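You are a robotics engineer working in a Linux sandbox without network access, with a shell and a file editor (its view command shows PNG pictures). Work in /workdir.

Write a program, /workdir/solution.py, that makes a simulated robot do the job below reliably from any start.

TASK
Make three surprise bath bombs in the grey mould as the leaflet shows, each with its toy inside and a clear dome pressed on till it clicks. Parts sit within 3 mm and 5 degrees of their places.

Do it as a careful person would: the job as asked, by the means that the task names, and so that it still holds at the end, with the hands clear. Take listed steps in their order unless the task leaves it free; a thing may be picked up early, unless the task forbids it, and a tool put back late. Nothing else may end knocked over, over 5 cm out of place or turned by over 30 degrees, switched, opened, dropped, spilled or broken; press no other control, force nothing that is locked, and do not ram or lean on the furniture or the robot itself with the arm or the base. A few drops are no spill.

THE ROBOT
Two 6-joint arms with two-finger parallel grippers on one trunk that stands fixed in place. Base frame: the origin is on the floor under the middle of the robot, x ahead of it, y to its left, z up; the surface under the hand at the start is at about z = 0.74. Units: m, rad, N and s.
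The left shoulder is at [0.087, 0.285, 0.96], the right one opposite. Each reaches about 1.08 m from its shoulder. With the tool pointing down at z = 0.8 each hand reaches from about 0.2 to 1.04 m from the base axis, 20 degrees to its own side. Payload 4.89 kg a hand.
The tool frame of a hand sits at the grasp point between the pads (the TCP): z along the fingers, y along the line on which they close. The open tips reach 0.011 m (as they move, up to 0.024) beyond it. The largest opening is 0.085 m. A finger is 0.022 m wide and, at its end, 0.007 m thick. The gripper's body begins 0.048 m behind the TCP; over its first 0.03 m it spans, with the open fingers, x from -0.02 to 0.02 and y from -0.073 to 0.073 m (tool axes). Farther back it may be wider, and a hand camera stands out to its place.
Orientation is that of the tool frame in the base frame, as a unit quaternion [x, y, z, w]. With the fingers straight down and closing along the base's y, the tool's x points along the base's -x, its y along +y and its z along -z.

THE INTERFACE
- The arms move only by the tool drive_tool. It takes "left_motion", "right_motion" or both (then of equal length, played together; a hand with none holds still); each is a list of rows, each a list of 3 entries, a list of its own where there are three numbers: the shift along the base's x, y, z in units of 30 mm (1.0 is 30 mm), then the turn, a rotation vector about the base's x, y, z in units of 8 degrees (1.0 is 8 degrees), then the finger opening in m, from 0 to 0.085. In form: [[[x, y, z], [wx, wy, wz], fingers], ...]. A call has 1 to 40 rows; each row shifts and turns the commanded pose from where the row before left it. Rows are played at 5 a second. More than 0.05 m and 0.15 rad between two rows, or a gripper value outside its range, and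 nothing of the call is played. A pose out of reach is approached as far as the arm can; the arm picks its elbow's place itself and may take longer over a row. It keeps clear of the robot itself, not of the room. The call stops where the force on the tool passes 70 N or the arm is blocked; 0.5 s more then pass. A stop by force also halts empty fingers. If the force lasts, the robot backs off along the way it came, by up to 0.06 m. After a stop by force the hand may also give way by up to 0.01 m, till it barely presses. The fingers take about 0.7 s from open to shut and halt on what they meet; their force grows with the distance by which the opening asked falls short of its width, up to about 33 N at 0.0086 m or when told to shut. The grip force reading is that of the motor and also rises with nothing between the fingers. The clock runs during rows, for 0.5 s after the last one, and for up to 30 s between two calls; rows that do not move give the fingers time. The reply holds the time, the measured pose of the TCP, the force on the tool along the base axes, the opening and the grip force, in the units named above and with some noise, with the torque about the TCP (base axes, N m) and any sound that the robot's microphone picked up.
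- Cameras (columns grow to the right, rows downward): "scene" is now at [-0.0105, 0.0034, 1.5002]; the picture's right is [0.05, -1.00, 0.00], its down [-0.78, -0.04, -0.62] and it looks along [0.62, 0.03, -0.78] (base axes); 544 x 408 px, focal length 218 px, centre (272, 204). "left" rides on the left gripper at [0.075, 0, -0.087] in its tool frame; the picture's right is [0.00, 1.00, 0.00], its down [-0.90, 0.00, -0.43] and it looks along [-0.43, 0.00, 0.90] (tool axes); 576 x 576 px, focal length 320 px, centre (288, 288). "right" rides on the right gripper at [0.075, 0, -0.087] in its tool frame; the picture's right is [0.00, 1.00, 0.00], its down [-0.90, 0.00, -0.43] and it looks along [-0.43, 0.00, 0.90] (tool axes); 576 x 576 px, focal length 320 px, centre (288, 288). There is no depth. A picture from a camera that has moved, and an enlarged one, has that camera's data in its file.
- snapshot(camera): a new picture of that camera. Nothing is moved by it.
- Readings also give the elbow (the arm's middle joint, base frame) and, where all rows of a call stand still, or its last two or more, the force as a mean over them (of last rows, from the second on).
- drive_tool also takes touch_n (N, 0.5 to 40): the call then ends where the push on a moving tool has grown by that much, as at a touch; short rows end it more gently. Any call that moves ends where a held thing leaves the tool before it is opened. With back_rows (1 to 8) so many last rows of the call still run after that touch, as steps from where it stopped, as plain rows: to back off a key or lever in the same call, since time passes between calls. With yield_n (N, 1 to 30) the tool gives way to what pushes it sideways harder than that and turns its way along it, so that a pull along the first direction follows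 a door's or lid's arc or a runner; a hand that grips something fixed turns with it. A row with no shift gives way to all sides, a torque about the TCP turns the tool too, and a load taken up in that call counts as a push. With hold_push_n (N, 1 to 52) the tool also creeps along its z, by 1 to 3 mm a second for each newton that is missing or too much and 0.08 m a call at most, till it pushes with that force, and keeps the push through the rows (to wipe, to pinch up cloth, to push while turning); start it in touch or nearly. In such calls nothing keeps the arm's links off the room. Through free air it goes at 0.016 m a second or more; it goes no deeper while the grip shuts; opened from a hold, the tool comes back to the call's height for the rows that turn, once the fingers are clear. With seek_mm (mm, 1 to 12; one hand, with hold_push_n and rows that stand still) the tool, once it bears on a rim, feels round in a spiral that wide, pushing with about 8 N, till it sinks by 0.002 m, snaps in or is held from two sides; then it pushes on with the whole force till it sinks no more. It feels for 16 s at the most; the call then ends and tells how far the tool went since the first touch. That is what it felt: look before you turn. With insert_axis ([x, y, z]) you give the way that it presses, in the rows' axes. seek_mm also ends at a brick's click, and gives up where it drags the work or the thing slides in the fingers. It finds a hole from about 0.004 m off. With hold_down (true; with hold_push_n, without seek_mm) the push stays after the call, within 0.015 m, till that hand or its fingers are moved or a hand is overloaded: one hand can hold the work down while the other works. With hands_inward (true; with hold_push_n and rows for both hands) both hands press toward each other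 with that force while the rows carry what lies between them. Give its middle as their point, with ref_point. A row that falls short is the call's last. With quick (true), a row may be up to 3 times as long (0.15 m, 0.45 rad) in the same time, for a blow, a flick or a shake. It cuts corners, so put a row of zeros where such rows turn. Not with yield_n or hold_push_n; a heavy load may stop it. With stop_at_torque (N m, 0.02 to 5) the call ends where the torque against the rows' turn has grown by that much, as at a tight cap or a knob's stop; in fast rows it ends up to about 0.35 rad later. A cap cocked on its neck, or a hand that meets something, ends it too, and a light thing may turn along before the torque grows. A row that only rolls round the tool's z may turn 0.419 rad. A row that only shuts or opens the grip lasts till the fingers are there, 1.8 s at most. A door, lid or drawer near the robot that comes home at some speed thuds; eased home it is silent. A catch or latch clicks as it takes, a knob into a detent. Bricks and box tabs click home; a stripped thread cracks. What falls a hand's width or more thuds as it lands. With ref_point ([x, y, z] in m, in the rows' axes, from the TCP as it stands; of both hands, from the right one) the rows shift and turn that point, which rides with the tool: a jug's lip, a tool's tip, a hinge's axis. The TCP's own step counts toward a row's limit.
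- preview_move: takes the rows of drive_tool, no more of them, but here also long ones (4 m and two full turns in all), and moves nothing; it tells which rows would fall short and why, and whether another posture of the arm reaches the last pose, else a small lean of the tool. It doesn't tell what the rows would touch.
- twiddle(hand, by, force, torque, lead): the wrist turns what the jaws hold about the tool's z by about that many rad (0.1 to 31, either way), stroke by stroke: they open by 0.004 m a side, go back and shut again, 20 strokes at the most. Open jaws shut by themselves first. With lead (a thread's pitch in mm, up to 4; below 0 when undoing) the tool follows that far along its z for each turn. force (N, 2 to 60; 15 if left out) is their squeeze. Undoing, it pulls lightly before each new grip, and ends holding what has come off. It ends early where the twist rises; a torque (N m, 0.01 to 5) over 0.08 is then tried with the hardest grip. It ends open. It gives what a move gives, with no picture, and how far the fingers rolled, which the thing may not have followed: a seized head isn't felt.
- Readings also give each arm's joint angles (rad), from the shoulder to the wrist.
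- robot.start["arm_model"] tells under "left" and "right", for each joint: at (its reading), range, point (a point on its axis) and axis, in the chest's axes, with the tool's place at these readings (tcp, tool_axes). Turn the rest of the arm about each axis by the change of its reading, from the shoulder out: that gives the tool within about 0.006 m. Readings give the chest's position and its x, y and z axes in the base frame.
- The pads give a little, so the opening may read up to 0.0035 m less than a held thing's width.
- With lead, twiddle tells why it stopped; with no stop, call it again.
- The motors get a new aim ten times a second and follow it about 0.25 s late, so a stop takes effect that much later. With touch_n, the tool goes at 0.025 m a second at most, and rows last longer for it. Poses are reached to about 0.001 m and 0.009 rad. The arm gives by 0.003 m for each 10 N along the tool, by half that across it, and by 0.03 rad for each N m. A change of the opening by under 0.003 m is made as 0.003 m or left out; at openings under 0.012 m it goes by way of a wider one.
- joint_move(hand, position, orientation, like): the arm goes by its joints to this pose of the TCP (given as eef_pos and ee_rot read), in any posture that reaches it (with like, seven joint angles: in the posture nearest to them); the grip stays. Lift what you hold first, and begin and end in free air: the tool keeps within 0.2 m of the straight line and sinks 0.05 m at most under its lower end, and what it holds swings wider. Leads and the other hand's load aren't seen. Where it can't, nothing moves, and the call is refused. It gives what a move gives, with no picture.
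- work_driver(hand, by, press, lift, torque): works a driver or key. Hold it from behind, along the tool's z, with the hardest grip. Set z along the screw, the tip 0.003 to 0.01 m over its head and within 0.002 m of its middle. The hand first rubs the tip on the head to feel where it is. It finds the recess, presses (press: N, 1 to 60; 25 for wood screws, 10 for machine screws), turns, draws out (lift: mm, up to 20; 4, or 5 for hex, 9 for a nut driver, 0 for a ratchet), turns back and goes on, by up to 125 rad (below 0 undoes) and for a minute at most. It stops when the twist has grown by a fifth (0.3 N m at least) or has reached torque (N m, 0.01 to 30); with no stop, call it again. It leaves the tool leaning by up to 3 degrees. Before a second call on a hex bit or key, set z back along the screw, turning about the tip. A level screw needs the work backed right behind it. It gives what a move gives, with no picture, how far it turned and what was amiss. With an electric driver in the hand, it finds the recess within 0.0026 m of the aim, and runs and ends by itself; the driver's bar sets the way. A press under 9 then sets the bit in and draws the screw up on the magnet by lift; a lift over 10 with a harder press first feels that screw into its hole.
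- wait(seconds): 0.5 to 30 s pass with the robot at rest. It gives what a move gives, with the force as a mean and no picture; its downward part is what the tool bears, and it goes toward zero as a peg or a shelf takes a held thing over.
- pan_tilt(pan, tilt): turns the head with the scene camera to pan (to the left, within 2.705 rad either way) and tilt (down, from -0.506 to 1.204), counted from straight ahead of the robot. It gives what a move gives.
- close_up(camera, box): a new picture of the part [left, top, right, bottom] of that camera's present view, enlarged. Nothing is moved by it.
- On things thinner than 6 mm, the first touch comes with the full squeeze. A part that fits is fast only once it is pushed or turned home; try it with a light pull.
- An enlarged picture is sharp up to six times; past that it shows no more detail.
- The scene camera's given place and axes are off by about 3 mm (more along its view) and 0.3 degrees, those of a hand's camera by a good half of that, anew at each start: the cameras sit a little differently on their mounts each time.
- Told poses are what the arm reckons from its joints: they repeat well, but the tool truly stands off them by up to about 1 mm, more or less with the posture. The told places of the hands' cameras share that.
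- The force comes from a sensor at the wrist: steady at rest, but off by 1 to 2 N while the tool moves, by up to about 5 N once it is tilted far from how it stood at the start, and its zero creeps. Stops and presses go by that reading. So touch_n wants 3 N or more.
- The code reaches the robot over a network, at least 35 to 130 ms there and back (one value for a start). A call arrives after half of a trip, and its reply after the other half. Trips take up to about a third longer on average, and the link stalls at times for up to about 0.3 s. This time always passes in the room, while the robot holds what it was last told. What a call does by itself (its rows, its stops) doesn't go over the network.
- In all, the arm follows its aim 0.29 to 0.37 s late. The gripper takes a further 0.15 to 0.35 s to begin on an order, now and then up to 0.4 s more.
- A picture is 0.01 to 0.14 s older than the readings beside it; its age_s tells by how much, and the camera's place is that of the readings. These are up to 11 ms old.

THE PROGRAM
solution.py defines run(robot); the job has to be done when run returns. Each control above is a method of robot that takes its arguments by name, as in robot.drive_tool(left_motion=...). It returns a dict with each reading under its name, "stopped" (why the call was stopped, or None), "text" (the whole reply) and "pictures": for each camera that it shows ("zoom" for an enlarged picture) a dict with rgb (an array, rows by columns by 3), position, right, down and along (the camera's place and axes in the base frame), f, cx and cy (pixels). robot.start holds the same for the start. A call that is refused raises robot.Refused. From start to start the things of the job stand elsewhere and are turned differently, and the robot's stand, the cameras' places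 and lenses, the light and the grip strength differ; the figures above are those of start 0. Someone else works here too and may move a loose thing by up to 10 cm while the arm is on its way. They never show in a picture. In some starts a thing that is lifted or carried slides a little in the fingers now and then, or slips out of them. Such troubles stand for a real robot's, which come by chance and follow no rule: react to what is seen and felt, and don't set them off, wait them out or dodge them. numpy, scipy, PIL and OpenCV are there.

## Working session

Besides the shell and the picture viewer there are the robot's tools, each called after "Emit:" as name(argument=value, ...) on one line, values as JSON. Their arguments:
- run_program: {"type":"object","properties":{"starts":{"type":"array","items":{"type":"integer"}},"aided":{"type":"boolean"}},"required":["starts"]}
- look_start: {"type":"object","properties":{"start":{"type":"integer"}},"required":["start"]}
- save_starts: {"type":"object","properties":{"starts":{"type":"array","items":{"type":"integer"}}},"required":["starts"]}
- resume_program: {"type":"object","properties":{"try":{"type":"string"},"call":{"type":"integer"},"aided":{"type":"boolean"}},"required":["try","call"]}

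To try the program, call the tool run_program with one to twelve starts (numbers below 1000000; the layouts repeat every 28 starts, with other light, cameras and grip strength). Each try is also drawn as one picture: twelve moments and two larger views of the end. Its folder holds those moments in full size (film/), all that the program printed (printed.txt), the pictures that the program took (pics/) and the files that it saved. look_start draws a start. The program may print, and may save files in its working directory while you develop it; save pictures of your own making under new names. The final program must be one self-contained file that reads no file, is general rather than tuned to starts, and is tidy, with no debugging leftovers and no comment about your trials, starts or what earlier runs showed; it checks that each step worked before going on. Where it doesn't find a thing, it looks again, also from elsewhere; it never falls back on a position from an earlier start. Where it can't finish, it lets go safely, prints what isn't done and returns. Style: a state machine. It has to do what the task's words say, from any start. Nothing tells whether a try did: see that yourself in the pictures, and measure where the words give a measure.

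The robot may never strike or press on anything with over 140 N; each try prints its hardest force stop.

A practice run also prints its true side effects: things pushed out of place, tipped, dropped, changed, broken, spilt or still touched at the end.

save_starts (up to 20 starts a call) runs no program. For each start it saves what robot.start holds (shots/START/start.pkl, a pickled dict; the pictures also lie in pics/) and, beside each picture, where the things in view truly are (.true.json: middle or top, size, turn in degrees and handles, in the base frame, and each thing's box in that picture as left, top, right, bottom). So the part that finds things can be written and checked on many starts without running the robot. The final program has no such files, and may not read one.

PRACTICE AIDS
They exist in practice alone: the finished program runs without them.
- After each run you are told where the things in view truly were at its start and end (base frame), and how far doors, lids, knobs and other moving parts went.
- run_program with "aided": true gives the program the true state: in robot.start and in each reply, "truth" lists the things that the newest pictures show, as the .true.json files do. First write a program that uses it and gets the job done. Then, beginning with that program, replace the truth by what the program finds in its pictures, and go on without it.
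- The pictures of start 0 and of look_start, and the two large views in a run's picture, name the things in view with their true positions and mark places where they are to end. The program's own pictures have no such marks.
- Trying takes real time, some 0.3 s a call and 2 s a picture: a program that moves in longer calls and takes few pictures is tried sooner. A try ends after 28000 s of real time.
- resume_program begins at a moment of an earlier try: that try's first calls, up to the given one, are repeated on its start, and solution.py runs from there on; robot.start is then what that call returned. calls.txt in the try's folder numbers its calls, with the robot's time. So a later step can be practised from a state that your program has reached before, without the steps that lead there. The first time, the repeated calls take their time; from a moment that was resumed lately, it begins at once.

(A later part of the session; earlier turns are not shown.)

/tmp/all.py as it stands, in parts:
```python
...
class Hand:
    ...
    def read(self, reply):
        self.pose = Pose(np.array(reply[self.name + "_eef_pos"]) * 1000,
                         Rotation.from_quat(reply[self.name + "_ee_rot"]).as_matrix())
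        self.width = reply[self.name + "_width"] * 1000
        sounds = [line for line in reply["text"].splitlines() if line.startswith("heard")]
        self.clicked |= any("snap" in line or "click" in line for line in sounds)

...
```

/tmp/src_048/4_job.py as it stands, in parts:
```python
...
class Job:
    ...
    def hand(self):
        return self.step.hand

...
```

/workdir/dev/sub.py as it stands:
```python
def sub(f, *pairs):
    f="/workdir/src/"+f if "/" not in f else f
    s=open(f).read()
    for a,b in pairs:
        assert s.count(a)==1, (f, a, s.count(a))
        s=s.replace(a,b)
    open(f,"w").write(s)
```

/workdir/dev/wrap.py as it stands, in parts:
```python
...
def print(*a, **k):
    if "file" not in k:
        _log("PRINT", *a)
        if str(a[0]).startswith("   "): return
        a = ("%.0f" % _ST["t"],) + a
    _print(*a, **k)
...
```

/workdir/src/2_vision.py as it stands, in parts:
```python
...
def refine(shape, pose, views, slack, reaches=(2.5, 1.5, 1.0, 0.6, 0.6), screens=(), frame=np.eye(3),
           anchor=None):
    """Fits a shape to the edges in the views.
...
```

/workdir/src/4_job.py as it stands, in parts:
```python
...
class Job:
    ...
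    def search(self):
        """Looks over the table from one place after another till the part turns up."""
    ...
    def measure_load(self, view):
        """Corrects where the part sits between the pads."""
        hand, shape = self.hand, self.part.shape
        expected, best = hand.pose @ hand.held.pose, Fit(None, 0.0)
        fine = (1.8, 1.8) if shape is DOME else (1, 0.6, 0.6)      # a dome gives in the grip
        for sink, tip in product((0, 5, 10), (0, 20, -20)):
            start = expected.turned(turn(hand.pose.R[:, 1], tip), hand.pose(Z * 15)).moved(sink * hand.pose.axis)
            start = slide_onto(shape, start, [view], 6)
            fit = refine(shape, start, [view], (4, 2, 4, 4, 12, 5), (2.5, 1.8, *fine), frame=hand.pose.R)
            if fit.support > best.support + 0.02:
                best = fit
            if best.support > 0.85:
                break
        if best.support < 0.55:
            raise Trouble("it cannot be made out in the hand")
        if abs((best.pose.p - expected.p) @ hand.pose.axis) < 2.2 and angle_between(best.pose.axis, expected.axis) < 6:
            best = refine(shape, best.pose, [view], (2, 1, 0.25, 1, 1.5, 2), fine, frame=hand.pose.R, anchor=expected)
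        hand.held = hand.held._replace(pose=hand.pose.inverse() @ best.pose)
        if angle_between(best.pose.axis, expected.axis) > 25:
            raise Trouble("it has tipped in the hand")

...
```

View /workdir/runs/064_start114/film.png

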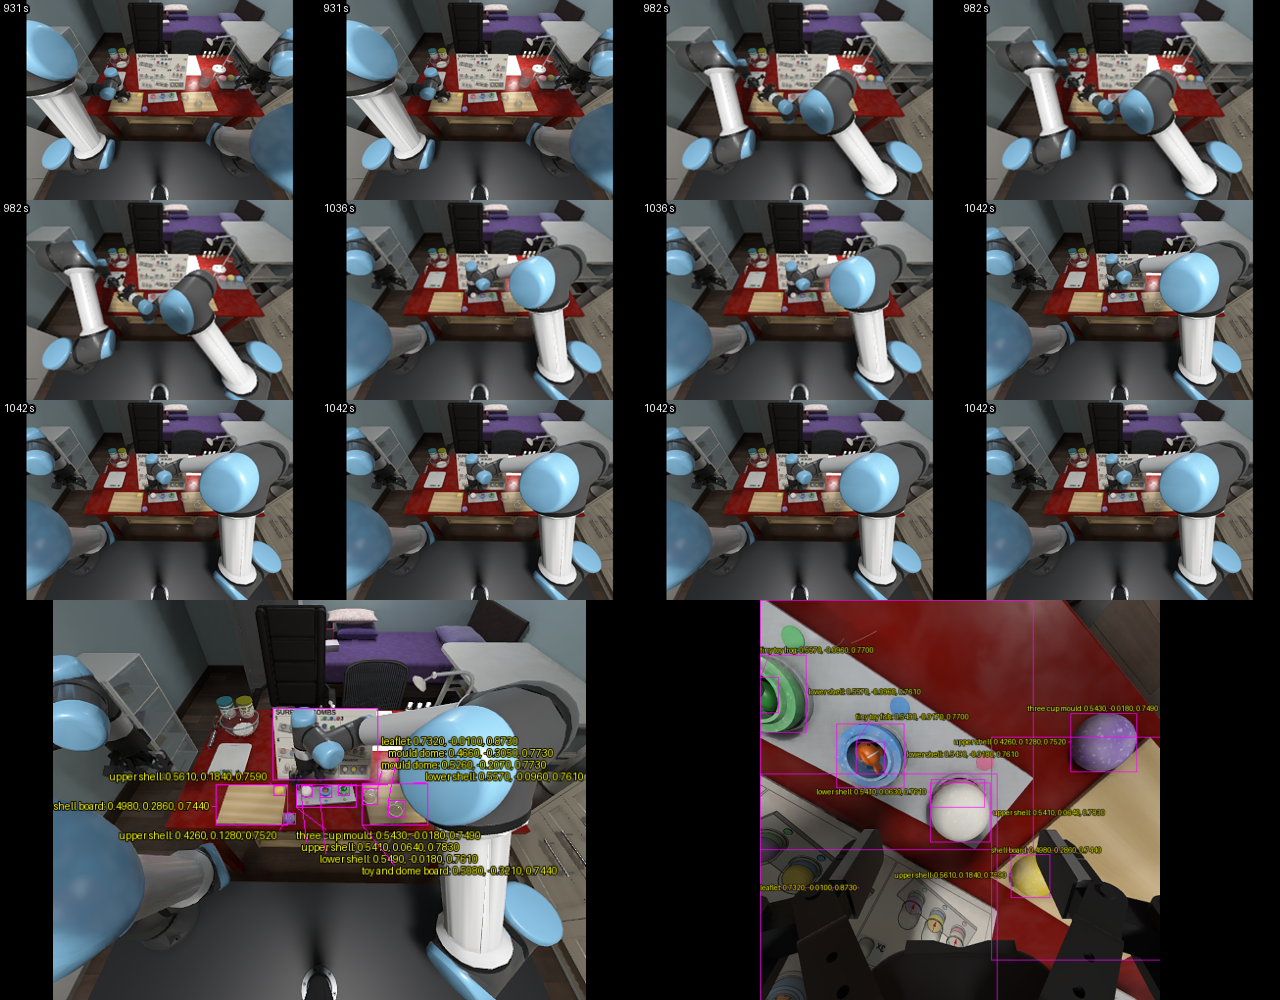

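```bash
cd /workdir; sed -n '/HAND_OVER/,$p' runs/064_start114/log.txt | cut -c1-170 | head -42;  sed -n '/GRASP/,/RECOVER/p' runs/065_start118/log.txt | cut -c1-250 | head -8
```

```text
 961 #454 HAND_OVER white upper shell w 46.4
 982 #461    drive [482.1 268.1 918.1] F [-2.0, 6.9, -1.1] w 68.4  
 996 #465 AIM white upper shell w 46.4
1001 #467    fit f003 Mould [542.5 -18.7 740. ] t0.0 y-84.1 s0.93 err [-0.5 -0.7 -0.3] true t0 y-84.0
1001 #467    fit f004 Mould [542.5 -18.7 740. ] t0.0 y-84.1 s0.93 err [-0.5 -0.7 -0.3] true t0 y-84.0
1001 #468    fit f005 Round [563.5  76.8 810.9] t1.8 y126.3 s1.00 err [ 0.3 -0.4  0.9] true t3 y111.0
1001 #468    fit f006 Round [562.5  76.1 812.5] t1.9 y126.0 s0.66 err [-0.2 -0.7  2.5] true t3 y111.0
1001 #468    fit f007 Toy [539.9  60.5 759.5] t0.0 y-114.0 s0.85 err [-0.1 -0.5 -0. ] true t0 y-114.0
1001 #468    fit f008 Round [540.5  62.6 747.5] t0.0 y-113.7 s0.87 err [-0.5 -0.4  0.2] true t0 y-96.0
1001 #468 SET_IN white upper shell w 46.4
1001 #468    goal [541.9  62.3 794.5] aside [0.2 0.8] lean 1.9 held [ 2.5  0.3 22.9] planned [ 0.   0.  23.7]
1005 #470    drive [542.6  63.6 802.1] F [0.4, 0.3, 0.0] w 46.4  
1008 #471    drive [541.2  62.5 797.5] F [0.4, -0.1, 0.1] w 46.4 stopped in row 13 (right hand): the force on the tool changed by as much as was asked; the commanded pose
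1011 #473    drive [542.5  63.9 802. ] F [0.1, 0.0, -0.5] w 46.4  
1013 #474    drive [541.1  63.4 800.6] F [-0.2, 0.2, 0.2] w 46.4 stopped in row 7 (right hand): the force on the tool changed by as much as was asked; the commanded pose 
1015 #476    drive [542.5  63.7 802.5] F [0.0, -0.5, -0.4] w 46.4  
1018 #477    drive [542.1  62.3 800.7] F [0.0, -0.1, -0.5] w 46.4 stopped in row 8 (right hand): the force on the tool changed by as much as was asked; the commanded pose
1020 #479    drive [543.5  63.1 801.3] F [-0.5, 0.1, -0.9] w 46.4  
1023 #480    drive [542.3  63.1 797.3] F [0.4, 0.3, 0.0] w 46.4 stopped in row 12 (right hand): the force on the tool changed by as much as was asked; the commanded pose 
1026 #482    drive [542.5  63.9 801.1] F [0.2, -0.1, -0.8] w 46.4  
1028 #483    drive [543.4  63.9 800.6] F [-0.2, -0.2, 0.4] w 46.4 stopped in row 9 (right hand): the force on the tool changed by as much as was asked; the commanded pose
1030 #485    drive [541.5  63.8 801.1] F [0.2, 0.0, -0.8] w 46.4  
1034 #486    drive [541.1  63.8 796.9] F [0.3, 0.1, 0.3] w 46.4 stopped in row 14 (right hand): the force on the tool changed by as much as was asked; the commanded pose 
1037 #488 CHECK white upper shell w 59.6
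1041 #491    fit f009 Mould [542.5 -19.1 740. ] t0.0 y-84.0 s1.00 err [-0.5 -1.1 -0.3] true t0 y-84.0
1041 #491    fit f010 Mould [542.5 -19.1 740. ] t0.0 y-84.0 s1.00 err [-0.5 -1.1 -0.3] true t0 y-84.0
1041 #492    fit f011 Round [540.6  62.5 771.7] t1.4 y-113.8 s1.00 err [-0.7 -1.5  0.7] true t0 y114.0
1041 #492    off [0.2 1.4 0.2] 0.0 1.4 cam [-0.8 -0.  -2. ] [('lower', 761, 0), ('upper', 783, 0)]
1041 #493 PRINT VERDICT duck 1.3mm +2+0 | BAD [('D', None)] | fish 0.4mm -1+0 | BAD [('U', None), ('D', None)] | frog 1.0mm +0+0 | BAD [('U', None), ('D', None)]
1114 #554 GRASP dome for the green cup w 85.1
1114 #554    tool [643.9 -58.8 783.3] lean 0 roll 21 open 67 width 55 room 0.0 turning
1125 #559 HAND_OVER dome for the green cup w 54.7
1134 #561    drive [ 608.7 -190.   907.3] F [-0.4, 0.2, -1.2] w 51.3 stopped in row 40 (right hand): the held thing left the tool; the commanded pose is now the measured one ['heard: thud']
1134 #561 PRINT dome for the green cup: it slipped out
1134 #561 RECOVER dome for the green cup w 51.3
1190 #580 GRASP dome for the green cup w 85.1
1190 #580    tool [565.2 158.9 779.1] lean 14 roll -0 open 69 width 55 room 0.0 
```

```bash
cd /workdir; python3 - <<'EOF'
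import re,glob
rows=[]
for f in sorted(glob.glob('runs/05[6-9]*/log.txt')+glob.glob('runs/04[4-9]*/log.txt')):
    L=open(f).read().splitlines()
    for i,l in enumerate(L):
        if ' AIM ' in l:
            blk=[]
            for x in L[i+1:]:
                if ' fit ' not in x: break
                blk.append(x)
            g=[x for x in blk if 'Mould' not in x and float(re.search(r'\[([^\]]*)\]',x).group(1).split()[2])>790]
            if len(g)>=2:
                P=[(float(re.search(r' s(\d\.\d+)',x).group(1)),[float(v) for v in re.search(r'err \[([^\]]*)\]',x).group(1).split()]) for x in g if 'err' in x]
                if len(P)>=2:
                    best=max(P[:-1],key=lambda p:p[0]); last=P[-1]
                    if last[0]<best[0]-0.06: print(f[5:18],l.split(' AIM ')[1][:24],len(P),best,last)
                    rows.append(1)
print(len(rows))
EOF
```

```text
045_start117/ yellow upper shell w 46. 2 (0.93, [2.9, 0.1, 1.6]) (0.81, [3.4, 0.2, 1.5])
045_start119/ fish w 16.0 2 (0.95, [-0.1, 1.3, -1.0]) (0.87, [-0.9, 0.4, 0.7])
045_start120/ fish w 16.0 2 (0.93, [0.3, 1.2, -1.4]) (0.87, [-0.3, 0.5, -0.0])
045_start122/ fish w 15.9 2 (0.96, [0.8, -0.2, -1.6]) (0.87, [0.4, -0.9, -0.4])
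056_start176/ duck w 16.1 8 (0.88, [0.1, 0.4, -1.9]) (0.79, [-0.6, -0.4, -0.2])
253
```

```bash
cd /workdir; cat > /tmp/ed.py <<'EOF'
import sys; sys.path.insert(0,'dev')
from sub import sub
sub('4_job.py',
('''            best = refine(shape, best.pose, [view], (2, 1, 0.25, 1, 1.5, 2), fine, frame=hand.pose.R, anchor=expected)
''','''            kept = refine(shape, best.pose, [view], (2, 1, 0.25, 1, 1.5, 2), fine, frame=hand.pose.R, anchor=expected)
            best = kept if kept.support > best.support - 0.2 else best      # it has hardly slid, if at all
'''))
EOF
python3 /tmp/ed.py; dev/build.sh; cp -r src /tmp/src_066
```

```text
1902 solution.py
```

Emit:
run_program(starts=[196,197,198,199,200,201,203,204,205,206,207,208], aided=true)

```text
start 196: the program ran to its end; ended at 1123 s after 529 calls; force stops 0; side effects: none; picture: runs/066_start196/film.png
truly, at the start (base frame, m): three cup mould middle [0.651, -0.006, 0.749], turned -86.0 degrees; lower shell middle [0.542, 0.122, 0.754], turned -133.0 degrees; tiny toy duck middle [0.626, -0.146, 0.752], turned -80.0 degrees; upper shell middle [0.681, 0.301, 0.759], turned -163.0 degrees; lower shell middle [0.564, 0.36, 0.761], turned -87.0 degrees; tiny toy fish middle [0.717, -0.272, 0.758], turned -16.0 degrees; upper shell middle [0.645, 0.227, 0.759], turned 24.0 degrees; lower shell middle [0.567, 0.2, 0.761], turned 35.0 degrees; tiny toy frog middle [0.647, -0.382, 0.758], turned -95.0 degrees; upper shell middle [0.689, 0.373, 0.759], turned 169.0 degrees; mould dome middle [0.539, -0.143, 0.769], turned -153.0 degrees; mould dome middle [0.551, -0.294, 0.773], turned -121.0 degrees; mould dome middle [0.701, -0.407, 0.773], turned -7.0 degrees; kitchen scale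 tare button middle [0.767, 0.39, 0.759], slid to -0.0 (shut 0.0, open 0.002); shell board middle [0.613, 0.277, 0.744], turned -87.0 degrees; leaflet middle [0.832, -0.01, 0.873], turned -90.0 degrees
truly, at the end (base frame, m): three cup mould middle [0.651, -0.007, 0.749], turned -86.0 degrees; lower shell middle [0.652, 0.073, 0.761], turned -78.0 degrees; upper shell middle [0.651, 0.074, 0.783], turned 140.0 degrees; lower shell middle [0.657, -0.006, 0.761], turned -130.0 degrees; upper shell middle [0.657, -0.006, 0.783], turned -1.0 degrees; lower shell middle [0.662, -0.085, 0.761], turned 23.0 degrees; upper shell middle [0.662, -0.086, 0.783], turned 130.0 degrees; mould dome middle [0.662, -0.086, 0.777], turned -136.0 degrees; mould dome middle [0.651, 0.074, 0.777], turned 35.0 degrees; toy and dome board middle [0.62, -0.305, 0.744], turned -90.0 degrees; shell board middle [0.613, 0.277, 0.744], turned -87.0 degrees
truly, parts that move: kitchen scale tare button slides from 0 (shut) to 2 (open) mm: -0 at the start, -0 to -0 on the way, -0 at the end; mould lid turns from 0 (shut) to 172 (open) degrees: -0 at the start, -0 to -0 on the way, -0 at the end
64 pink lower shell: it has been moved
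92 pink lower shell: it slipped out
179 pink lower shell: it slipped out
353 duck: it slipped out
437 duck: it slipped out
1122 All three bath bombs are made.
1122 VERDICT duck 0.6mm -1-1 | fish 1.2mm +0+0 | frog 2.1mm +0+0

start 197: the program ran to its end; ended at 732 s after 376 calls; force stops 0; side effects: none; picture: runs/066_start197/film.png
truly, at the start (base frame, m): three cup mould middle [0.62, 0.031, 0.749], turned -89.0 degrees; lower shell middle [0.615, 0.338, 0.761], turned 45.0 degrees; tiny toy duck middle [0.472, -0.181, 0.758], turned -75.0 degrees; upper shell middle [0.498, 0.17, 0.752], turned -124.0 degrees; lower shell middle [0.483, 0.428, 0.761], turned -14.0 degrees; tiny toy fish middle [0.635, -0.13, 0.758], turned 127.0 degrees; upper shell middle [0.599, 0.226, 0.759], turned -75.0 degrees; lower shell middle [0.486, 0.306, 0.761], turned 150.0 degrees; tiny toy frog middle [0.475, -0.314, 0.758], turned 104.0 degrees; upper shell middle [0.636, 0.424, 0.759], turned -114.0 degrees; mould dome middle [0.46, -0.117, 0.769], turned 102.0 degrees; mould dome middle [0.635, -0.239, 0.773], turned 163.0 degrees; mould dome middle [0.61, -0.343, 0.773], turned -90.0 degrees; kitchen scale tare button middle [0.717, 0.44, 0.759], slid to -0.0 (shut 0.0, open 0.002); kitchen scale middle [0.803, 0.495, 0.749], turned -90.0 degrees; shell board middle [0.565, 0.338, 0.744], turned -90.0 degrees
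truly, at the end (base frame, m): three cup mould middle [0.619, 0.031, 0.749], turned -90.0 degrees; lower shell middle [0.624, 0.111, 0.761], turned 29.0 degrees; upper shell middle [0.624, 0.111, 0.783], turned -91.0 degrees; lower shell middle [0.626, 0.032, 0.761], turned -61.0 degrees; upper shell middle [0.625, 0.031, 0.783], turned -105.0 degrees; lower shell middle [0.626, -0.048, 0.761], turned 119.0 degrees; upper shell middle [0.626, -0.049, 0.783], turned -157.0 degrees; mould dome middle [0.626, -0.049, 0.777], turned 111.0 degrees; mould dome middle [0.624, 0.111, 0.777], turned -156.0 degrees; mould dome middle [0.625, 0.031, 0.777], turned -57.0 degrees; shell board middle [0.565, 0.338, 0.744], turned -90.0 degrees; toy and dome board middle [0.57, -0.255, 0.744], turned -90.0 degrees; measuring jug middle [0.765, -0.375, 0.812], turned -90.0 degrees
truly, parts that move: kitchen scale tare button slides from 0 (shut) to 2 (open) mm: -0 at the start, -0 to -0 on the way, -0 at the end
732 All three bath bombs are made.
732 VERDICT duck 0.4mm +0+1 | fish 1.0mm -1+1 | frog 0.4mm +0+1

start 198: the program ran to its end; ended at 853 s after 422 calls; force stops 0; side effects: none; picture: runs/066_start198/film.png
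truly, at the start (base frame, m): three cup mould middle [0.543, -0.018, 0.749], turned -84.0 degrees; lower shell middle [0.476, 0.187, 0.761], turned -90.0 degrees; tiny toy duck middle [0.625, -0.321, 0.752], turned 3.0 degrees; upper shell middle [0.578, 0.29, 0.759], turned 122.0 degrees; lower shell middle [0.534, 0.373, 0.761], turned 38.0 degrees; tiny toy fish middle [0.482, -0.379, 0.758], turned -118.0 degrees; upper shell middle [0.561, 0.184, 0.759], turned -172.0 degrees; lower shell middle [0.495, 0.294, 0.761], turned -76.0 degrees; tiny toy frog middle [0.464, -0.208, 0.758], turned -81.0 degrees; upper shell middle [0.426, 0.128, 0.752], turned -42.0 degrees; mould dome middle [0.526, -0.207, 0.773], turned 95.0 degrees; mould dome middle [0.466, -0.305, 0.773], turned 165.0 degrees; mould dome middle [0.554, -0.406, 0.773], turned -86.0 degrees; shell board middle [0.498, 0.286, 0.744], turned -90.0 degrees; kitchen scale tare button middle [0.667, 0.39, 0.759], slid to -0.0 (shut 0.0, open 0.002); toy and dome board middle [0.508, -0.321, 0.744], turned -86.0 degrees
truly, at the end (base frame, m): three cup mould middle [0.543, -0.017, 0.749], turned -84.0 degrees; lower shell middle [0.541, 0.063, 0.761], turned -68.0 degrees; upper shell middle [0.541, 0.063, 0.783], turned 101.0 degrees; lower shell middle [0.549, -0.017, 0.761], turned 0.0 degrees; upper shell middle [0.549, -0.017, 0.783], turned -179.0 degrees; lower shell middle [0.557, -0.096, 0.761], turned -114.0 degrees; upper shell middle [0.558, -0.096, 0.783], turned -4.0 degrees; mould dome middle [0.557, -0.096, 0.777], turned 116.0 degrees; mould dome middle [0.549, -0.017, 0.777], turned -150.0 degrees; mould dome middle [0.541, 0.063, 0.777], turned -37.0 degrees; toy and dome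 board middle [0.508, -0.321, 0.744], turned -86.0 degrees; shell board middle [0.498, 0.286, 0.744], turned -90.0 degrees; measuring jug middle [0.715, -0.425, 0.812], turned -90.0 degrees
truly, parts that move: kitchen scale tare button slides from 0 (shut) to 2 (open) mm: -0 at the start, -0 to -0 on the way, -0 at the end
71 pink lower shell: the grip missed
853 All three bath bombs are made.
853 VERDICT duck 0.6mm +0+0 | fish 0.4mm +0+0 | frog 0.3mm +0+0

start 199: the program ran to its end; ended at 868 s after 433 calls; force stops 0; side effects: none; picture: runs/066_start199/film.png
truly, at the start (base frame, m): three cup mould middle [0.629, -0.038, 0.749], turned -90.0 degrees; lower shell middle [0.567, 0.164, 0.761], turned -92.0 degrees; tiny toy duck middle [0.561, -0.415, 0.758], turned 27.0 degrees; upper shell middle [0.707, 0.25, 0.759], turned -126.0 degrees; lower shell middle [0.557, 0.317, 0.761], turned -101.0 degrees; tiny toy fish middle [0.5, -0.458, 0.748], turned 144.0 degrees; upper shell middle [0.665, 0.154, 0.759], turned 75.0 degrees; lower shell middle [0.57, 0.249, 0.761], turned -92.0 degrees; tiny toy frog middle [0.711, -0.441, 0.758], turned 113.0 degrees; upper shell middle [0.663, 0.331, 0.759], turned -92.0 degrees; mould dome middle [0.537, -0.289, 0.773], turned -41.0 degrees; mould dome middle [0.677, -0.36, 0.773], turned 58.0 degrees; mould dome middle [0.669, -0.245, 0.773], turned 172.0 degrees; shell board middle [0.615, 0.247, 0.744], turned -92.0 degrees; toy and dome board middle [0.616, -0.363, 0.744], turned -89.0 degrees; leaflet middle [0.832, -0.06, 0.873], turned -90.0 degrees
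truly, at the end (base frame, m): three cup mould middle [0.629, -0.038, 0.749], turned -91.0 degrees; lower shell middle [0.636, 0.041, 0.761], turned -90.0 degrees; upper shell middle [0.637, 0.041, 0.783], turned -142.0 degrees; lower shell middle [0.635, -0.037, 0.761], turned -100.0 degrees; upper shell middle [0.635, -0.038, 0.783], turned 58.0 degrees; lower shell middle [0.634, -0.118, 0.761], turned -123.0 degrees; upper shell middle [0.634, -0.118, 0.783], turned -153.0 degrees; mould dome middle [0.634, -0.118, 0.777], turned -5.0 degrees; mould dome middle [0.635, -0.038, 0.777], turned 91.0 degrees; mould dome middle [0.636, 0.042, 0.777], turned -162.0 degrees; toy and dome board middle [0.616, -0.363, 0.744], turned -89.0 degrees; shell board middle [0.615, 0.247, 0.744], turned -92.0 degrees
truly, parts that move: kitchen scale tare button slides from 0 (shut) to 2 (open) mm: -0 at the start, -0 to -0 on the way, -0 at the end
610 purple upper shell: the grip missed
868 All three bath bombs are made.
868 VERDICT duck 1.4mm -2+3 | fish 2.0mm -1+1 | frog 1.0mm +0+1

start 200: the program ran to its end; ended at 734 s after 385 calls; force stops 0; side effects: none; picture: runs/066_start200/film.png
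truly, at the start (base frame, m): three cup mould middle [0.657, -0.004, 0.749], turned 119.0 degrees; lower shell middle [0.625, 0.2, 0.761], turned -90.0 degrees; tiny toy duck middle [0.731, -0.186, 0.758], turned -117.0 degrees; upper shell middle [0.763, 0.271, 0.759], turned 35.0 degrees; lower shell middle [0.59, 0.382, 0.761], turned 62.0 degrees; tiny toy fish middle [0.645, -0.253, 0.758], turned -2.0 degrees; upper shell middle [0.715, 0.2, 0.759], turned -90.0 degrees; lower shell middle [0.674, 0.293, 0.761], turned 67.0 degrees; tiny toy frog middle [0.566, -0.217, 0.758], turned 116.0 degrees; upper shell middle [0.703, 0.378, 0.759], turned 148.0 degrees; mould dome middle [0.539, -0.286, 0.768], turned -105.0 degrees; mould dome middle [0.751, -0.316, 0.773], turned -91.0 degrees; mould dome middle [0.702, -0.391, 0.773], turned -91.0 degrees; toy and dome board middle [0.664, -0.303, 0.744], turned -91.0 degrees; shell board middle [0.67, 0.285, 0.744], turned -90.0 degrees; leaflet middle [0.882, -0.01, 0.873], turned -90.0 degrees
truly, at the end (base frame, m): three cup mould middle [0.657, -0.004, 0.749], turned 119.0 degrees; lower shell middle [0.69, -0.078, 0.761], turned -120.0 degrees; upper shell middle [0.691, -0.078, 0.783], turned 5.0 degrees; lower shell middle [0.652, -0.007, 0.761], turned 14.0 degrees; upper shell middle [0.652, -0.007, 0.783], turned -119.0 degrees; lower shell middle [0.614, 0.062, 0.761], turned 55.0 degrees; upper shell middle [0.614, 0.062, 0.783], turned 132.0 degrees; mould dome middle [0.691, -0.077, 0.777], turned -94.0 degrees; mould dome middle [0.613, 0.063, 0.777], turned -38.0 degrees; toy and dome board middle [0.664, -0.303, 0.744], turned -91.0 degrees; shell board middle [0.67, 0.285, 0.744], turned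 -90.0 degrees
truly, parts that move: kitchen scale tare button slides from 0 (shut) to 2 (open) mm: -0 at the start, -0 to -0 on the way, -0 at the end
491 purple upper shell: it has been moved
733 All three bath bombs are made.
733 VERDICT duck 0.6mm -1+0 | fish 0.3mm -1+0 | frog 1.0mm -1+1

start 201: the program ran to its end; ended at 761 s after 378 calls; force stops 0; side effects: none; picture: runs/066_start201/film.png
truly, at the start (base frame, m): three cup mould middle [0.664, 0.051, 0.749], turned -123.0 degrees; lower shell middle [0.584, 0.248, 0.761], turned -96.0 degrees; tiny toy duck middle [0.557, -0.192, 0.758], turned 164.0 degrees; upper shell middle [0.732, 0.35, 0.759], turned 61.0 degrees; lower shell middle [0.603, 0.417, 0.761], turned -88.0 degrees; tiny toy fish middle [0.619, -0.264, 0.758], turned 4.0 degrees; upper shell middle [0.699, 0.25, 0.759], turned -88.0 degrees; lower shell middle [0.587, 0.346, 0.761], turned -146.0 degrees; tiny toy frog middle [0.65, -0.356, 0.758], turned -75.0 degrees; upper shell middle [0.693, 0.42, 0.759], turned -88.0 degrees; mould dome middle [0.638, -0.17, 0.773], turned -45.0 degrees; mould dome middle [0.694, -0.263, 0.773], turned -87.0 degrees; mould dome middle [0.735, -0.342, 0.773], turned 62.0 degrees; shell board middle [0.651, 0.334, 0.744], turned -88.0 degrees; kitchen scale tare button middle [0.817, 0.44, 0.759], slid to -0.0 (shut 0.0, open 0.002); toy and dome board middle [0.654, -0.265, 0.744], turned -87.0 degrees
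truly, at the end (base frame, m): three cup mould middle [0.663, 0.051, 0.749], turned -123.0 degrees; lower shell middle [0.713, 0.114, 0.761], turned -115.0 degrees; upper shell middle [0.713, 0.114, 0.783], turned 42.0 degrees; lower shell middle [0.669, 0.048, 0.761], turned -153.0 degrees; upper shell middle [0.669, 0.049, 0.783], turned -108.0 degrees; lower shell middle [0.625, -0.018, 0.761], turned -180.0 degrees; upper shell middle [0.625, -0.018, 0.783], turned -137.0 degrees; mould dome middle [0.712, 0.115, 0.777], turned -32.0 degrees; mould dome middle [0.624, -0.019, 0.777], turned -66.0 degrees; mould dome middle [0.668, 0.048, 0.777], turned 95.0 degrees; shell board middle [0.651, 0.334, 0.744], turned -88.0 degrees; toy and dome board middle [0.654, -0.265, 0.744], turned -87.0 degrees
truly, parts that move: kitchen scale tare button slides from 0 (shut) to 2 (open) mm: -0 at the start, -0 to -0 on the way, -0 at the end
308 fish: it slipped out
761 All three bath bombs are made.
761 VERDICT duck 0.4mm +0+0 | fish 1.6mm +2+0 | frog 1.4mm +0+0

start 203: the program ran to its end; ended at 712 s after 373 calls; force stops 0; side effects: none; picture: runs/066_start203/film.png
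truly, at the start (base frame, m): three cup mould middle [0.673, -0.053, 0.749], turned 82.0 degrees; lower shell middle [0.576, 0.15, 0.761], turned -103.0 degrees; tiny toy duck middle [0.587, -0.361, 0.758], turned 134.0 degrees; upper shell middle [0.683, 0.22, 0.759], turned -19.0 degrees; lower shell middle [0.625, 0.32, 0.761], turned -90.0 degrees; tiny toy fish middle [0.603, -0.308, 0.758], turned 10.0 degrees; upper shell middle [0.715, 0.15, 0.759], turned -90.0 degrees; lower shell middle [0.592, 0.232, 0.761], turned 167.0 degrees; tiny toy frog middle [0.561, -0.284, 0.758], turned 114.0 degrees; upper shell middle [0.727, 0.306, 0.759], turned -144.0 degrees; mould dome middle [0.676, -0.243, 0.773], turned -39.0 degrees; mould dome middle [0.672, -0.341, 0.773], turned -51.0 degrees; mould dome middle [0.707, -0.444, 0.773], turned -171.0 degrees; toy and dome board middle [0.656, -0.354, 0.744], turned -92.0 degrees; leaflet middle [0.882, -0.06, 0.873], turned -90.0 degrees; shell board middle [0.67, 0.235, 0.744], turned -90.0 degrees
truly, at the end (base frame, m): three cup mould middle [0.673, -0.052, 0.749], turned 82.0 degrees; lower shell middle [0.654, -0.13, 0.761], turned -128.0 degrees; upper shell middle [0.654, -0.131, 0.783], turned -56.0 degrees; lower shell middle [0.666, -0.052, 0.761], turned -106.0 degrees; upper shell middle [0.666, -0.052, 0.783], turned -97.0 degrees; lower shell middle [0.678, 0.028, 0.761], turned 156.0 degrees; upper shell middle [0.678, 0.027, 0.783], turned -165.0 degrees; mould dome middle [0.679, 0.028, 0.777], turned -17.0 degrees; mould dome middle [0.667, -0.052, 0.777], turned -23.0 degrees; mould dome middle [0.655, -0.131, 0.777], turned -134.0 degrees; toy and dome board middle [0.656, -0.354,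 0.744], turned -92.0 degrees
truly, parts that move: kitchen scale tare button slides from 0 (shut) to 2 (open) mm: -0 at the start, -0 to -0 on the way, -0 at the end
712 All three bath bombs are made.
712 VERDICT duck 1.7mm +0+0 | fish 0.8mm +0+0 | frog 0.2mm -1+0

start 204: the program ran to its end; ended at 733 s after 374 calls; force stops 0; side effects: none; picture: runs/066_start204/film.png
truly, at the start (base frame, m): three cup mould middle [0.527, 0.053, 0.749], turned -98.0 degrees; lower shell middle [0.51, 0.266, 0.761], turned -94.0 degrees; tiny toy duck middle [0.457, -0.343, 0.75], turned 69.0 degrees; upper shell middle [0.585, 0.349, 0.759], turned -30.0 degrees; lower shell middle [0.503, 0.433, 0.761], turned -180.0 degrees; tiny toy fish middle [0.479, -0.234, 0.758], turned 138.0 degrees; upper shell middle [0.6, 0.259, 0.759], turned -94.0 degrees; lower shell middle [0.516, 0.351, 0.761], turned -94.0 degrees; tiny toy frog middle [0.455, -0.121, 0.75], turned -99.0 degrees; upper shell middle [0.583, 0.431, 0.759], turned 111.0 degrees; mould dome middle [0.525, -0.142, 0.773], turned -11.0 degrees; mould dome middle [0.61, -0.255, 0.773], turned -90.0 degrees; mould dome middle [0.594, -0.337, 0.773], turned -177.0 degrees; kitchen scale tare button middle [0.717, 0.44, 0.759], slid to -0.0 (shut 0.0, open 0.002); shell board middle [0.561, 0.347, 0.744], turned -94.0 degrees; leaflet middle [0.782, 0.04, 0.873], turned -90.0 degrees
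truly, at the end (base frame, m): three cup mould middle [0.526, 0.052, 0.749], turned -99.0 degrees; lower shell middle [0.544, 0.131, 0.761], turned -117.0 degrees; upper shell middle [0.545, 0.131, 0.783], turned -56.0 degrees; lower shell middle [0.532, 0.051, 0.761], turned 112.0 degrees; upper shell middle [0.532, 0.051, 0.783], turned -118.0 degrees; lower shell middle [0.521, -0.027, 0.761], turned -136.0 degrees; upper shell middle [0.521, -0.027, 0.783], turned 57.0 degrees; mould dome middle [0.544, 0.131, 0.777], turned 16.0 degrees; mould dome middle [0.52, -0.028, 0.777], turned -68.0 degrees; mould dome middle [0.532, 0.052, 0.777], turned -166.0 degrees; shell board middle [0.561, 0.347, 0.744], turned -94.0 degrees; toy and dome board middle [0.57, -0.255, 0.744], turned -90.0 degrees; measuring jug middle [0.765, -0.375, 0.812], turned -90.0 degrees
truly, parts that move: kitchen scale tare button slides from 0 (shut) to 2 (open) mm: -0 at the start, -0 to -0 on the way, -0 at the end
171 green lower shell: it slipped out
733 All three bath bombs are made.
733 VERDICT duck 1.0mm +0+1 | fish 1.2mm -1+1 | frog 1.1mm +0+2

start 205: the program ran to its end; ended at 721 s after 362 calls; force stops 0; side effects: none; picture: runs/066_start205/film.png
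truly, at the start (base frame, m): three cup mould middle [0.566, -0.113, 0.749], turned 105.0 degrees; lower shell middle [0.54, 0.079, 0.761], turned 5.0 degrees; tiny toy duck middle [0.507, -0.273, 0.75], turned -2.0 degrees; upper shell middle [0.648, 0.177, 0.759], turned -90.0 degrees; lower shell middle [0.598, 0.259, 0.761], turned 11.0 degrees; upper shell middle [0.724, 0.191, 0.759], turned 1.0 degrees; lower shell middle [0.571, 0.166, 0.761], turned 138.0 degrees; tiny toy frog middle [0.69, -0.251, 0.75], turned -44.0 degrees; upper shell middle [0.689, 0.057, 0.759], turned 90.0 degrees; mould dome middle [0.66, -0.317, 0.773], turned -90.0 degrees; mould dome middle [0.66, -0.405, 0.773], turned -90.0 degrees; mould dome middle [0.547, -0.377, 0.773], turned 133.0 degrees; leaflet middle [0.832, -0.11, 0.873], turned -90.0 degrees; toy and dome board middle [0.62, -0.405, 0.744], turned -90.0 degrees; kitchen scale tare button middle [0.767, 0.29, 0.759], slid to -0.0 (shut 0.0, open 0.002); shell board middle [0.62, 0.185, 0.744], turned -90.0 degrees
truly, at the end (base frame, m): three cup mould middle [0.565, -0.113, 0.749], turned 105.0 degrees; lower shell middle [0.581, -0.191, 0.761], turned -25.0 degrees; upper shell middle [0.58, -0.191, 0.783], turned -119.0 degrees; lower shell middle [0.56, -0.114, 0.761], turned -18.0 degrees; upper shell middle [0.56, -0.115, 0.783], turned -37.0 degrees; lower shell middle [0.539, -0.037, 0.761], turned 123.0 degrees; upper shell middle [0.539, -0.037, 0.783], turned 75.0 degrees; mould dome middle [0.538, -0.037, 0.777], turned -46.0 degrees; mould dome middle [0.559, -0.114, 0.777], turned -20.0 degrees; mould dome middle [0.58, -0.191, 0.777], turned 132.0 degrees; toy and dome board middle [0.62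, -0.405, 0.744], turned -90.0 degrees
truly, parts that move: kitchen scale tare button slides from 0 (shut) to 2 (open) mm: -0 at the start, -0 to -0 on the way, -0 at the end
721 All three bath bombs are made.
721 VERDICT duck 1.2mm +0+1 | fish 1.0mm +0+0 | frog 0.6mm +1+0

start 206: the program ran to its end; ended at 756 s after 373 calls; force stops 0; side effects: none; picture: runs/066_start206/film.png
truly, at the start (base frame, m): three cup mould middle [0.625, -0.081, 0.749], turned 90.0 degrees; lower shell middle [0.575, 0.15, 0.761], turned -90.0 degrees; tiny toy duck middle [0.599, -0.377, 0.758], turned 139.0 degrees; upper shell middle [0.663, 0.172, 0.759], turned 176.0 degrees; lower shell middle [0.521, 0.334, 0.761], turned -48.0 degrees; tiny toy fish middle [0.562, -0.334, 0.758], turned 73.0 degrees; upper shell middle [0.664, 0.091, 0.757], turned -126.0 degrees; lower shell middle [0.563, 0.219, 0.761], turned 163.0 degrees; tiny toy frog middle [0.552, -0.398, 0.758], turned -166.0 degrees; upper shell middle [0.665, 0.32, 0.759], turned -90.0 degrees; mould dome middle [0.66, -0.267, 0.773], turned -90.0 degrees; mould dome middle [0.66, -0.355, 0.773], turned -90.0 degrees; mould dome middle [0.668, -0.456, 0.773], turned -58.0 degrees; shell board middle [0.62, 0.235, 0.744], turned -90.0 degrees; toy and dome board middle [0.62, -0.355, 0.744], turned -90.0 degrees; kitchen scale tare button middle [0.767, 0.34, 0.759], slid to -0.0 (shut 0.0, open 0.002)
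truly, at the end (base frame, m): three cup mould middle [0.625, -0.081, 0.749], turned 90.0 degrees; lower shell middle [0.619, -0.161, 0.761], turned -75.0 degrees; upper shell middle [0.62, -0.161, 0.783], turned 161.0 degrees; lower shell middle [0.619, -0.082, 0.761], turned -79.0 degrees; upper shell middle [0.619, -0.082, 0.783], turned -94.0 degrees; lower shell middle [0.618, -0.001, 0.761], turned 135.0 degrees; upper shell middle [0.618, -0.002, 0.783], turned -120.0 degrees; mould dome middle [0.619, -0.001, 0.777], turned -63.0 degrees; mould dome middle [0.619, -0.081, 0.777], turned -55.0 degrees; mould dome middle [0.619, -0.161, 0.777], turned -13.0 degrees; toy and dome board middle [0.62, -0.355, 0.744], turned -90.0 degrees; shell board middle [0.62, 0.235, 0.744], turned -90.0 degrees
truly, parts that move: kitchen scale tare button slides from 0 (shut) to 2 (open) mm: -0 at the start, -0 to -0 on the way, -0 at the end
756 All three bath bombs are made.
756 VERDICT duck 1.0mm +1+0 | fish 1.0mm +0+0 | frog 1.0mm +0+0

start 207: the program ran to its end; ended at 702 s after 362 calls; force stops 0; side effects: none; picture: runs/066_start207/film.png
truly, at the start (base frame, m): three cup mould middle [0.714, -0.009, 0.749], turned -91.0 degrees; lower shell middle [0.593, 0.196, 0.761], turned 79.0 degrees; tiny toy duck middle [0.589, -0.405, 0.758], turned -57.0 degrees; upper shell middle [0.741, 0.276, 0.759], turned -30.0 degrees; lower shell middle [0.625, 0.37, 0.761], turned -90.0 degrees; tiny toy fish middle [0.781, -0.262, 0.75], turned -69.0 degrees; upper shell middle [0.694, 0.182, 0.759], turned 8.0 degrees; lower shell middle [0.574, 0.278, 0.761], turned -69.0 degrees; tiny toy frog middle [0.586, -0.14, 0.75], turned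 -175.0 degrees; upper shell middle [0.715, 0.37, 0.759], turned -90.0 degrees; mould dome middle [0.656, -0.187, 0.773], turned -6.0 degrees; mould dome middle [0.71, -0.305, 0.773], turned -90.0 degrees; mould dome middle [0.606, -0.328, 0.773], turned -177.0 degrees; shell board middle [0.67, 0.285, 0.744], turned -90.0 degrees; toy and dome board middle [0.67, -0.305, 0.744], turned -90.0 degrees; kitchen scale tare button middle [0.817, 0.39, 0.759], slid to -0.0 (shut 0.0, open 0.002)
truly, at the end (base frame, m): three cup mould middle [0.713, -0.009, 0.749], turned -91.0 degrees; lower shell middle [0.721, 0.072, 0.761], turned 78.0 degrees; upper shell middle [0.722, 0.072, 0.783], turned -46.0 degrees; lower shell middle [0.719, -0.01, 0.761], turned -121.0 degrees; upper shell middle [0.719, -0.01, 0.783], turned 3.0 degrees; lower shell middle [0.718, -0.089, 0.761], turned -101.0 degrees; upper shell middle [0.718, -0.089, 0.783], turned -123.0 degrees; mould dome middle [0.721, 0.071, 0.777], turned 22.0 degrees; mould dome middle [0.718, -0.089, 0.777], turned -56.0 degrees; mould dome middle [0.719, -0.009, 0.777], turned -139.0 degrees; toy and dome board middle [0.67, -0.305, 0.744], turned -90.0 degrees; shell board middle [0.67, 0.285, 0.744], turned -90.0 degrees
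truly, parts that move: kitchen scale tare button slides from 0 (shut) to 2 (open) mm: -0 at the start, -0 to -0 on the way, -0 at the end
702 All three bath bombs are made.
702 VERDICT duck 1.2mm -1+0 | fish 0.9mm +0+0 | frog 0.6mm +0+0

start 208: the program ran to its end; ended at 956 s after 459 calls; force stops 0; side effects: none; picture: runs/066_start208/film.png
truly, at the start (base frame, m): three cup mould middle [0.704, -0.102, 0.749], turned -84.0 degrees; lower shell middle [0.634, 0.081, 0.761], turned -156.0 degrees; tiny toy duck middle [0.768, -0.491, 0.758], turned -21.0 degrees; upper shell middle [0.715, 0.185, 0.759], turned -90.0 degrees; lower shell middle [0.577, 0.283, 0.761], turned -162.0 degrees; tiny toy fish middle [0.546, -0.512, 0.748], turned 95.0 degrees; upper shell middle [0.734, 0.123, 0.759], turned -3.0 degrees; lower shell middle [0.603, 0.187, 0.761], turned -84.0 degrees; tiny toy frog middle [0.696, -0.34, 0.758], turned 109.0 degrees; upper shell middle [0.715, 0.27, 0.759], turned -90.0 degrees; mould dome middle [0.585, -0.249, 0.769], turned 140.0 degrees; mould dome middle [0.601, -0.384, 0.773], turned 99.0 degrees; mould dome middle [0.648, -0.503, 0.773], turned 98.0 degrees; toy and dome board middle [0.67, -0.405, 0.744], turned -90.0 degrees; leaflet middle [0.882, -0.11, 0.873], turned -90.0 degrees; measuring jug middle [0.865, -0.525, 0.812], turned -90.0 degrees
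truly, at the end (base frame, m): three cup mould middle [0.704, -0.102, 0.749], turned -84.0 degrees; lower shell middle [0.701, -0.023, 0.761], turned -165.0 degrees; upper shell middle [0.701, -0.023, 0.783], turned -84.0 degrees; lower shell middle [0.71, -0.101, 0.761], turned 175.0 degrees; upper shell middle [0.71, -0.101, 0.783], turned -11.0 degrees; lower shell middle [0.719, -0.18, 0.761], turned -107.0 degrees; upper shell middle [0.719, -0.18, 0.783], turned -128.0 degrees; mould dome middle [0.71, -0.101, 0.777], turned 179.0 degrees; mould dome middle [0.719, -0.181, 0.777], turned 156.0 degrees; mould dome middle [0.702, -0.022, 0.777], turned -165.0 degrees; toy and dome board middle [0.67, -0.405, 0.744], turned -90.0 degrees
truly, parts that move: kitchen scale tare button slides from 0 (shut) to 2 (open) mm: -0 at the start, -0 to -0 on the way, -0 at the end
690 dome for the pink cup: it slipped out
956 All three bath bombs are made.
956 VERDICT duck 0.6mm +1+0 | fish 0.6mm +0+0 | frog 1.1mm +0+0
```

```bash
cd /workdir; for r in 066_start198 066_start199; do grep -B9 -A9 "grip missed" runs/$r/log.txt | cut -c1-190; echo; done; grep -B6 -A12 "slipped out" runs/066_start208/log.txt | cut -c1-170 | grep -v "fit "; grep -c HAND_OVER runs/066*/log.txt
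```

```text
  46 #23    fit f005 Board [498.5 286.  740. ] t0.0 y-0.2 s0.93 
  46 #23    fit f006 Mould [543.5 -17.7 740. ] t0.0 y-84.0 s0.86 err [ 0.5  0.3 -0.2] true t0 y-84.0
  46 #23    offsets [-0.4  1.3 -0.3] [-0.5  1.9  3.4] back 637.0 [('pink low', array([474., 186., 748.])), ('blue low', array([536., 371., 748.])), ('green lo', array([491., 295., 748.])), (
  46 #23 LOCATE pink lower shell w 85.2
  56 #27    fit f007 Round [476.3 186.8 748.7] t0.2 y-0.1 s0.93 err [ 0.2 -0.2  1.5] true t0 y-90.0
  56 #27 APPROACH pink lower shell w 85.2
  60 #31    fit f008 Round [476.5 186.8 747.5] t0.0 y-0.1 s0.93 err [ 0.5 -0.2  0.3] true t0 y-90.0
  60 #31 GRASP pink lower shell w 85.2
  60 #31    tool [476.5 186.8 781.8] lean 0 roll -2 open 62 width 48 room 0.0 
  71 #35 PRINT pink lower shell: the grip missed
  71 #35 RECOVER pink lower shell w 41.1
  73 #36 LOCATE pink lower shell w 41.1
  82 #41    fit f009 Round [476.5 186.8 747.5] t0.0 y0.0 s0.00 err [-42.5 -55.2   0.3] true t0 y-90.0
  82 #41 LOCATE pink lower shell w 85.2
  82 #41 SEARCH pink lower shell w 85.2
  99 #47    fit f010 Round [518.8 242.2 747.7] t0.2 y-0.8 s0.92 err [-0.3  0.2  0.5] true t0 y-90.0
  99 #47 APPROACH pink lower shell w 85.2
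 102 #51    fit f011 Round [519.4 241.8 747.5] t0.0 y-0.8 s0.94 err [ 0.4 -0.2  0.2] true t0 y-90.0
 102 #51 GRASP pink lower shell w 85.2

 588 #292    fit f094 Mould [629.  -37.5 740. ] t0.0 y-90.6 s0.97 err [-0.   0.5 -0.3] true t0 y-90.0
 588 #293    fit f095 Round [635.  -37.4 771.4] t0.7 y-120.2 s1.00 err [-0.1  0.6  0.4] true t0 y59.0
 588 #293    off [-0.1  0.2 -0.1] 0.0 0.7 cam [-1.5 -0.7  2. ] [('lower', 761, 0), ('tiny ', 770, 0), ('upper', 783, 0)]
 588 #293 LOCATE purple upper shell w 84.7
 597 #297    fit f096 Round [662.  331.1 747.5] t0.4 y0.9 s1.00 err [-0.9  0.1  0.5] true t0 y-92.0
 597 #297 APPROACH purple upper shell w 84.7
 600 #301    fit f097 Round [662.  331.3 747.5] t0.0 y0.9 s1.00 err [-1.   0.3  0.5] true t0 y-92.0
 600 #301 GRASP purple upper shell w 84.7
 600 #301    tool [662.  331.3 771.2] lean 0 roll -3 open 62 width 48 room 0.0 
 610 #305 PRINT purple upper shell: the grip missed
 610 #305 RECOVER purple upper shell w 40.9
 612 #306 LOCATE purple upper shell w 40.9
 621 #311    fit f098 Round [662.  331.3 747.5] t0.0 y0.0 s0.00 err [90.  23.3  0.5] true t0 y-93.0
 621 #311 LOCATE purple upper shell w 85.1
 621 #311 SEARCH purple upper shell w 85.1
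 640 #317    fit f099 Round [571.5 308.3 747.4] t0.5 y-0.7 s1.00 err [-0.4  0.3  0.4] true t0 y-93.0
 640 #317 APPROACH purple upper shell w 85.1
 643 #321    fit f100 Round [571.5 308.8 747.5] t0.0 y-0.7 s1.00 err [-0.5  0.8  0.5] true t0 y-93.0
 643 #321 GRASP purple upper shell w 85.1

 668 #324 APPROACH dome for the pink cup w 85.1
 673 #328 GRASP dome for the pink cup w 85.1
 673 #328    tool [ 647.6 -502.5  779.5] lean 0 roll -5 open 69 width 55 room 0.0 
 685 #333 AIM dome for the pink cup w 54.3
 690 #334    drive [ 689.3 -235.1  844.6] F [0.4, -0.3, -1.0] w 51.3 stopped in row 20 (right hand): the held thing left the tool; the commanded pose is now the measured 
 690 #334 PRINT dome for the pink cup: it slipped out
 690 #334 RECOVER dome for the pink cup w 51.3
 690 #334 LOCATE dome for the pink cup w 51.3
 690 #334 SEARCH dome for the pink cup w 51.3
 707 #341 REVIEW dome for the pink cup w 85.1
 712 #342 LOCATE white upper shell w 85.1
 722 #346    off [-0.9 -2.4  0.2] 0.0 1.4 cam [ 0.5  0.6 -0.7] [('lower', 761, 0), ('upper', 783, 0)]
 722 #346 LOCATE yellow upper shell w 85.1
 729 #350    off [-0.3 -1.1  0. ] 0.0 1.1 cam [ 0.5  0.6 -0.7] [('lower', 761, 0), ('upper', 783, 0)]
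 729 #350 LOCATE purple upper shell w 85.1
runs/066_start196/log.txt:1
runs/066_start197/log.txt:0
runs/066_start198/log.txt:0
runs/066_start199/log.txt:0
runs/066_start200/log.txt:0
runs/066_start201/log.txt:0
runs/066_start203/log.txt:0
runs/066_start204/log.txt:0
runs/066_start205/log.txt:0
runs/066_start206/log.txt:0
runs/066_start207/log.txt:0
runs/066_start208/log.txt:0
```

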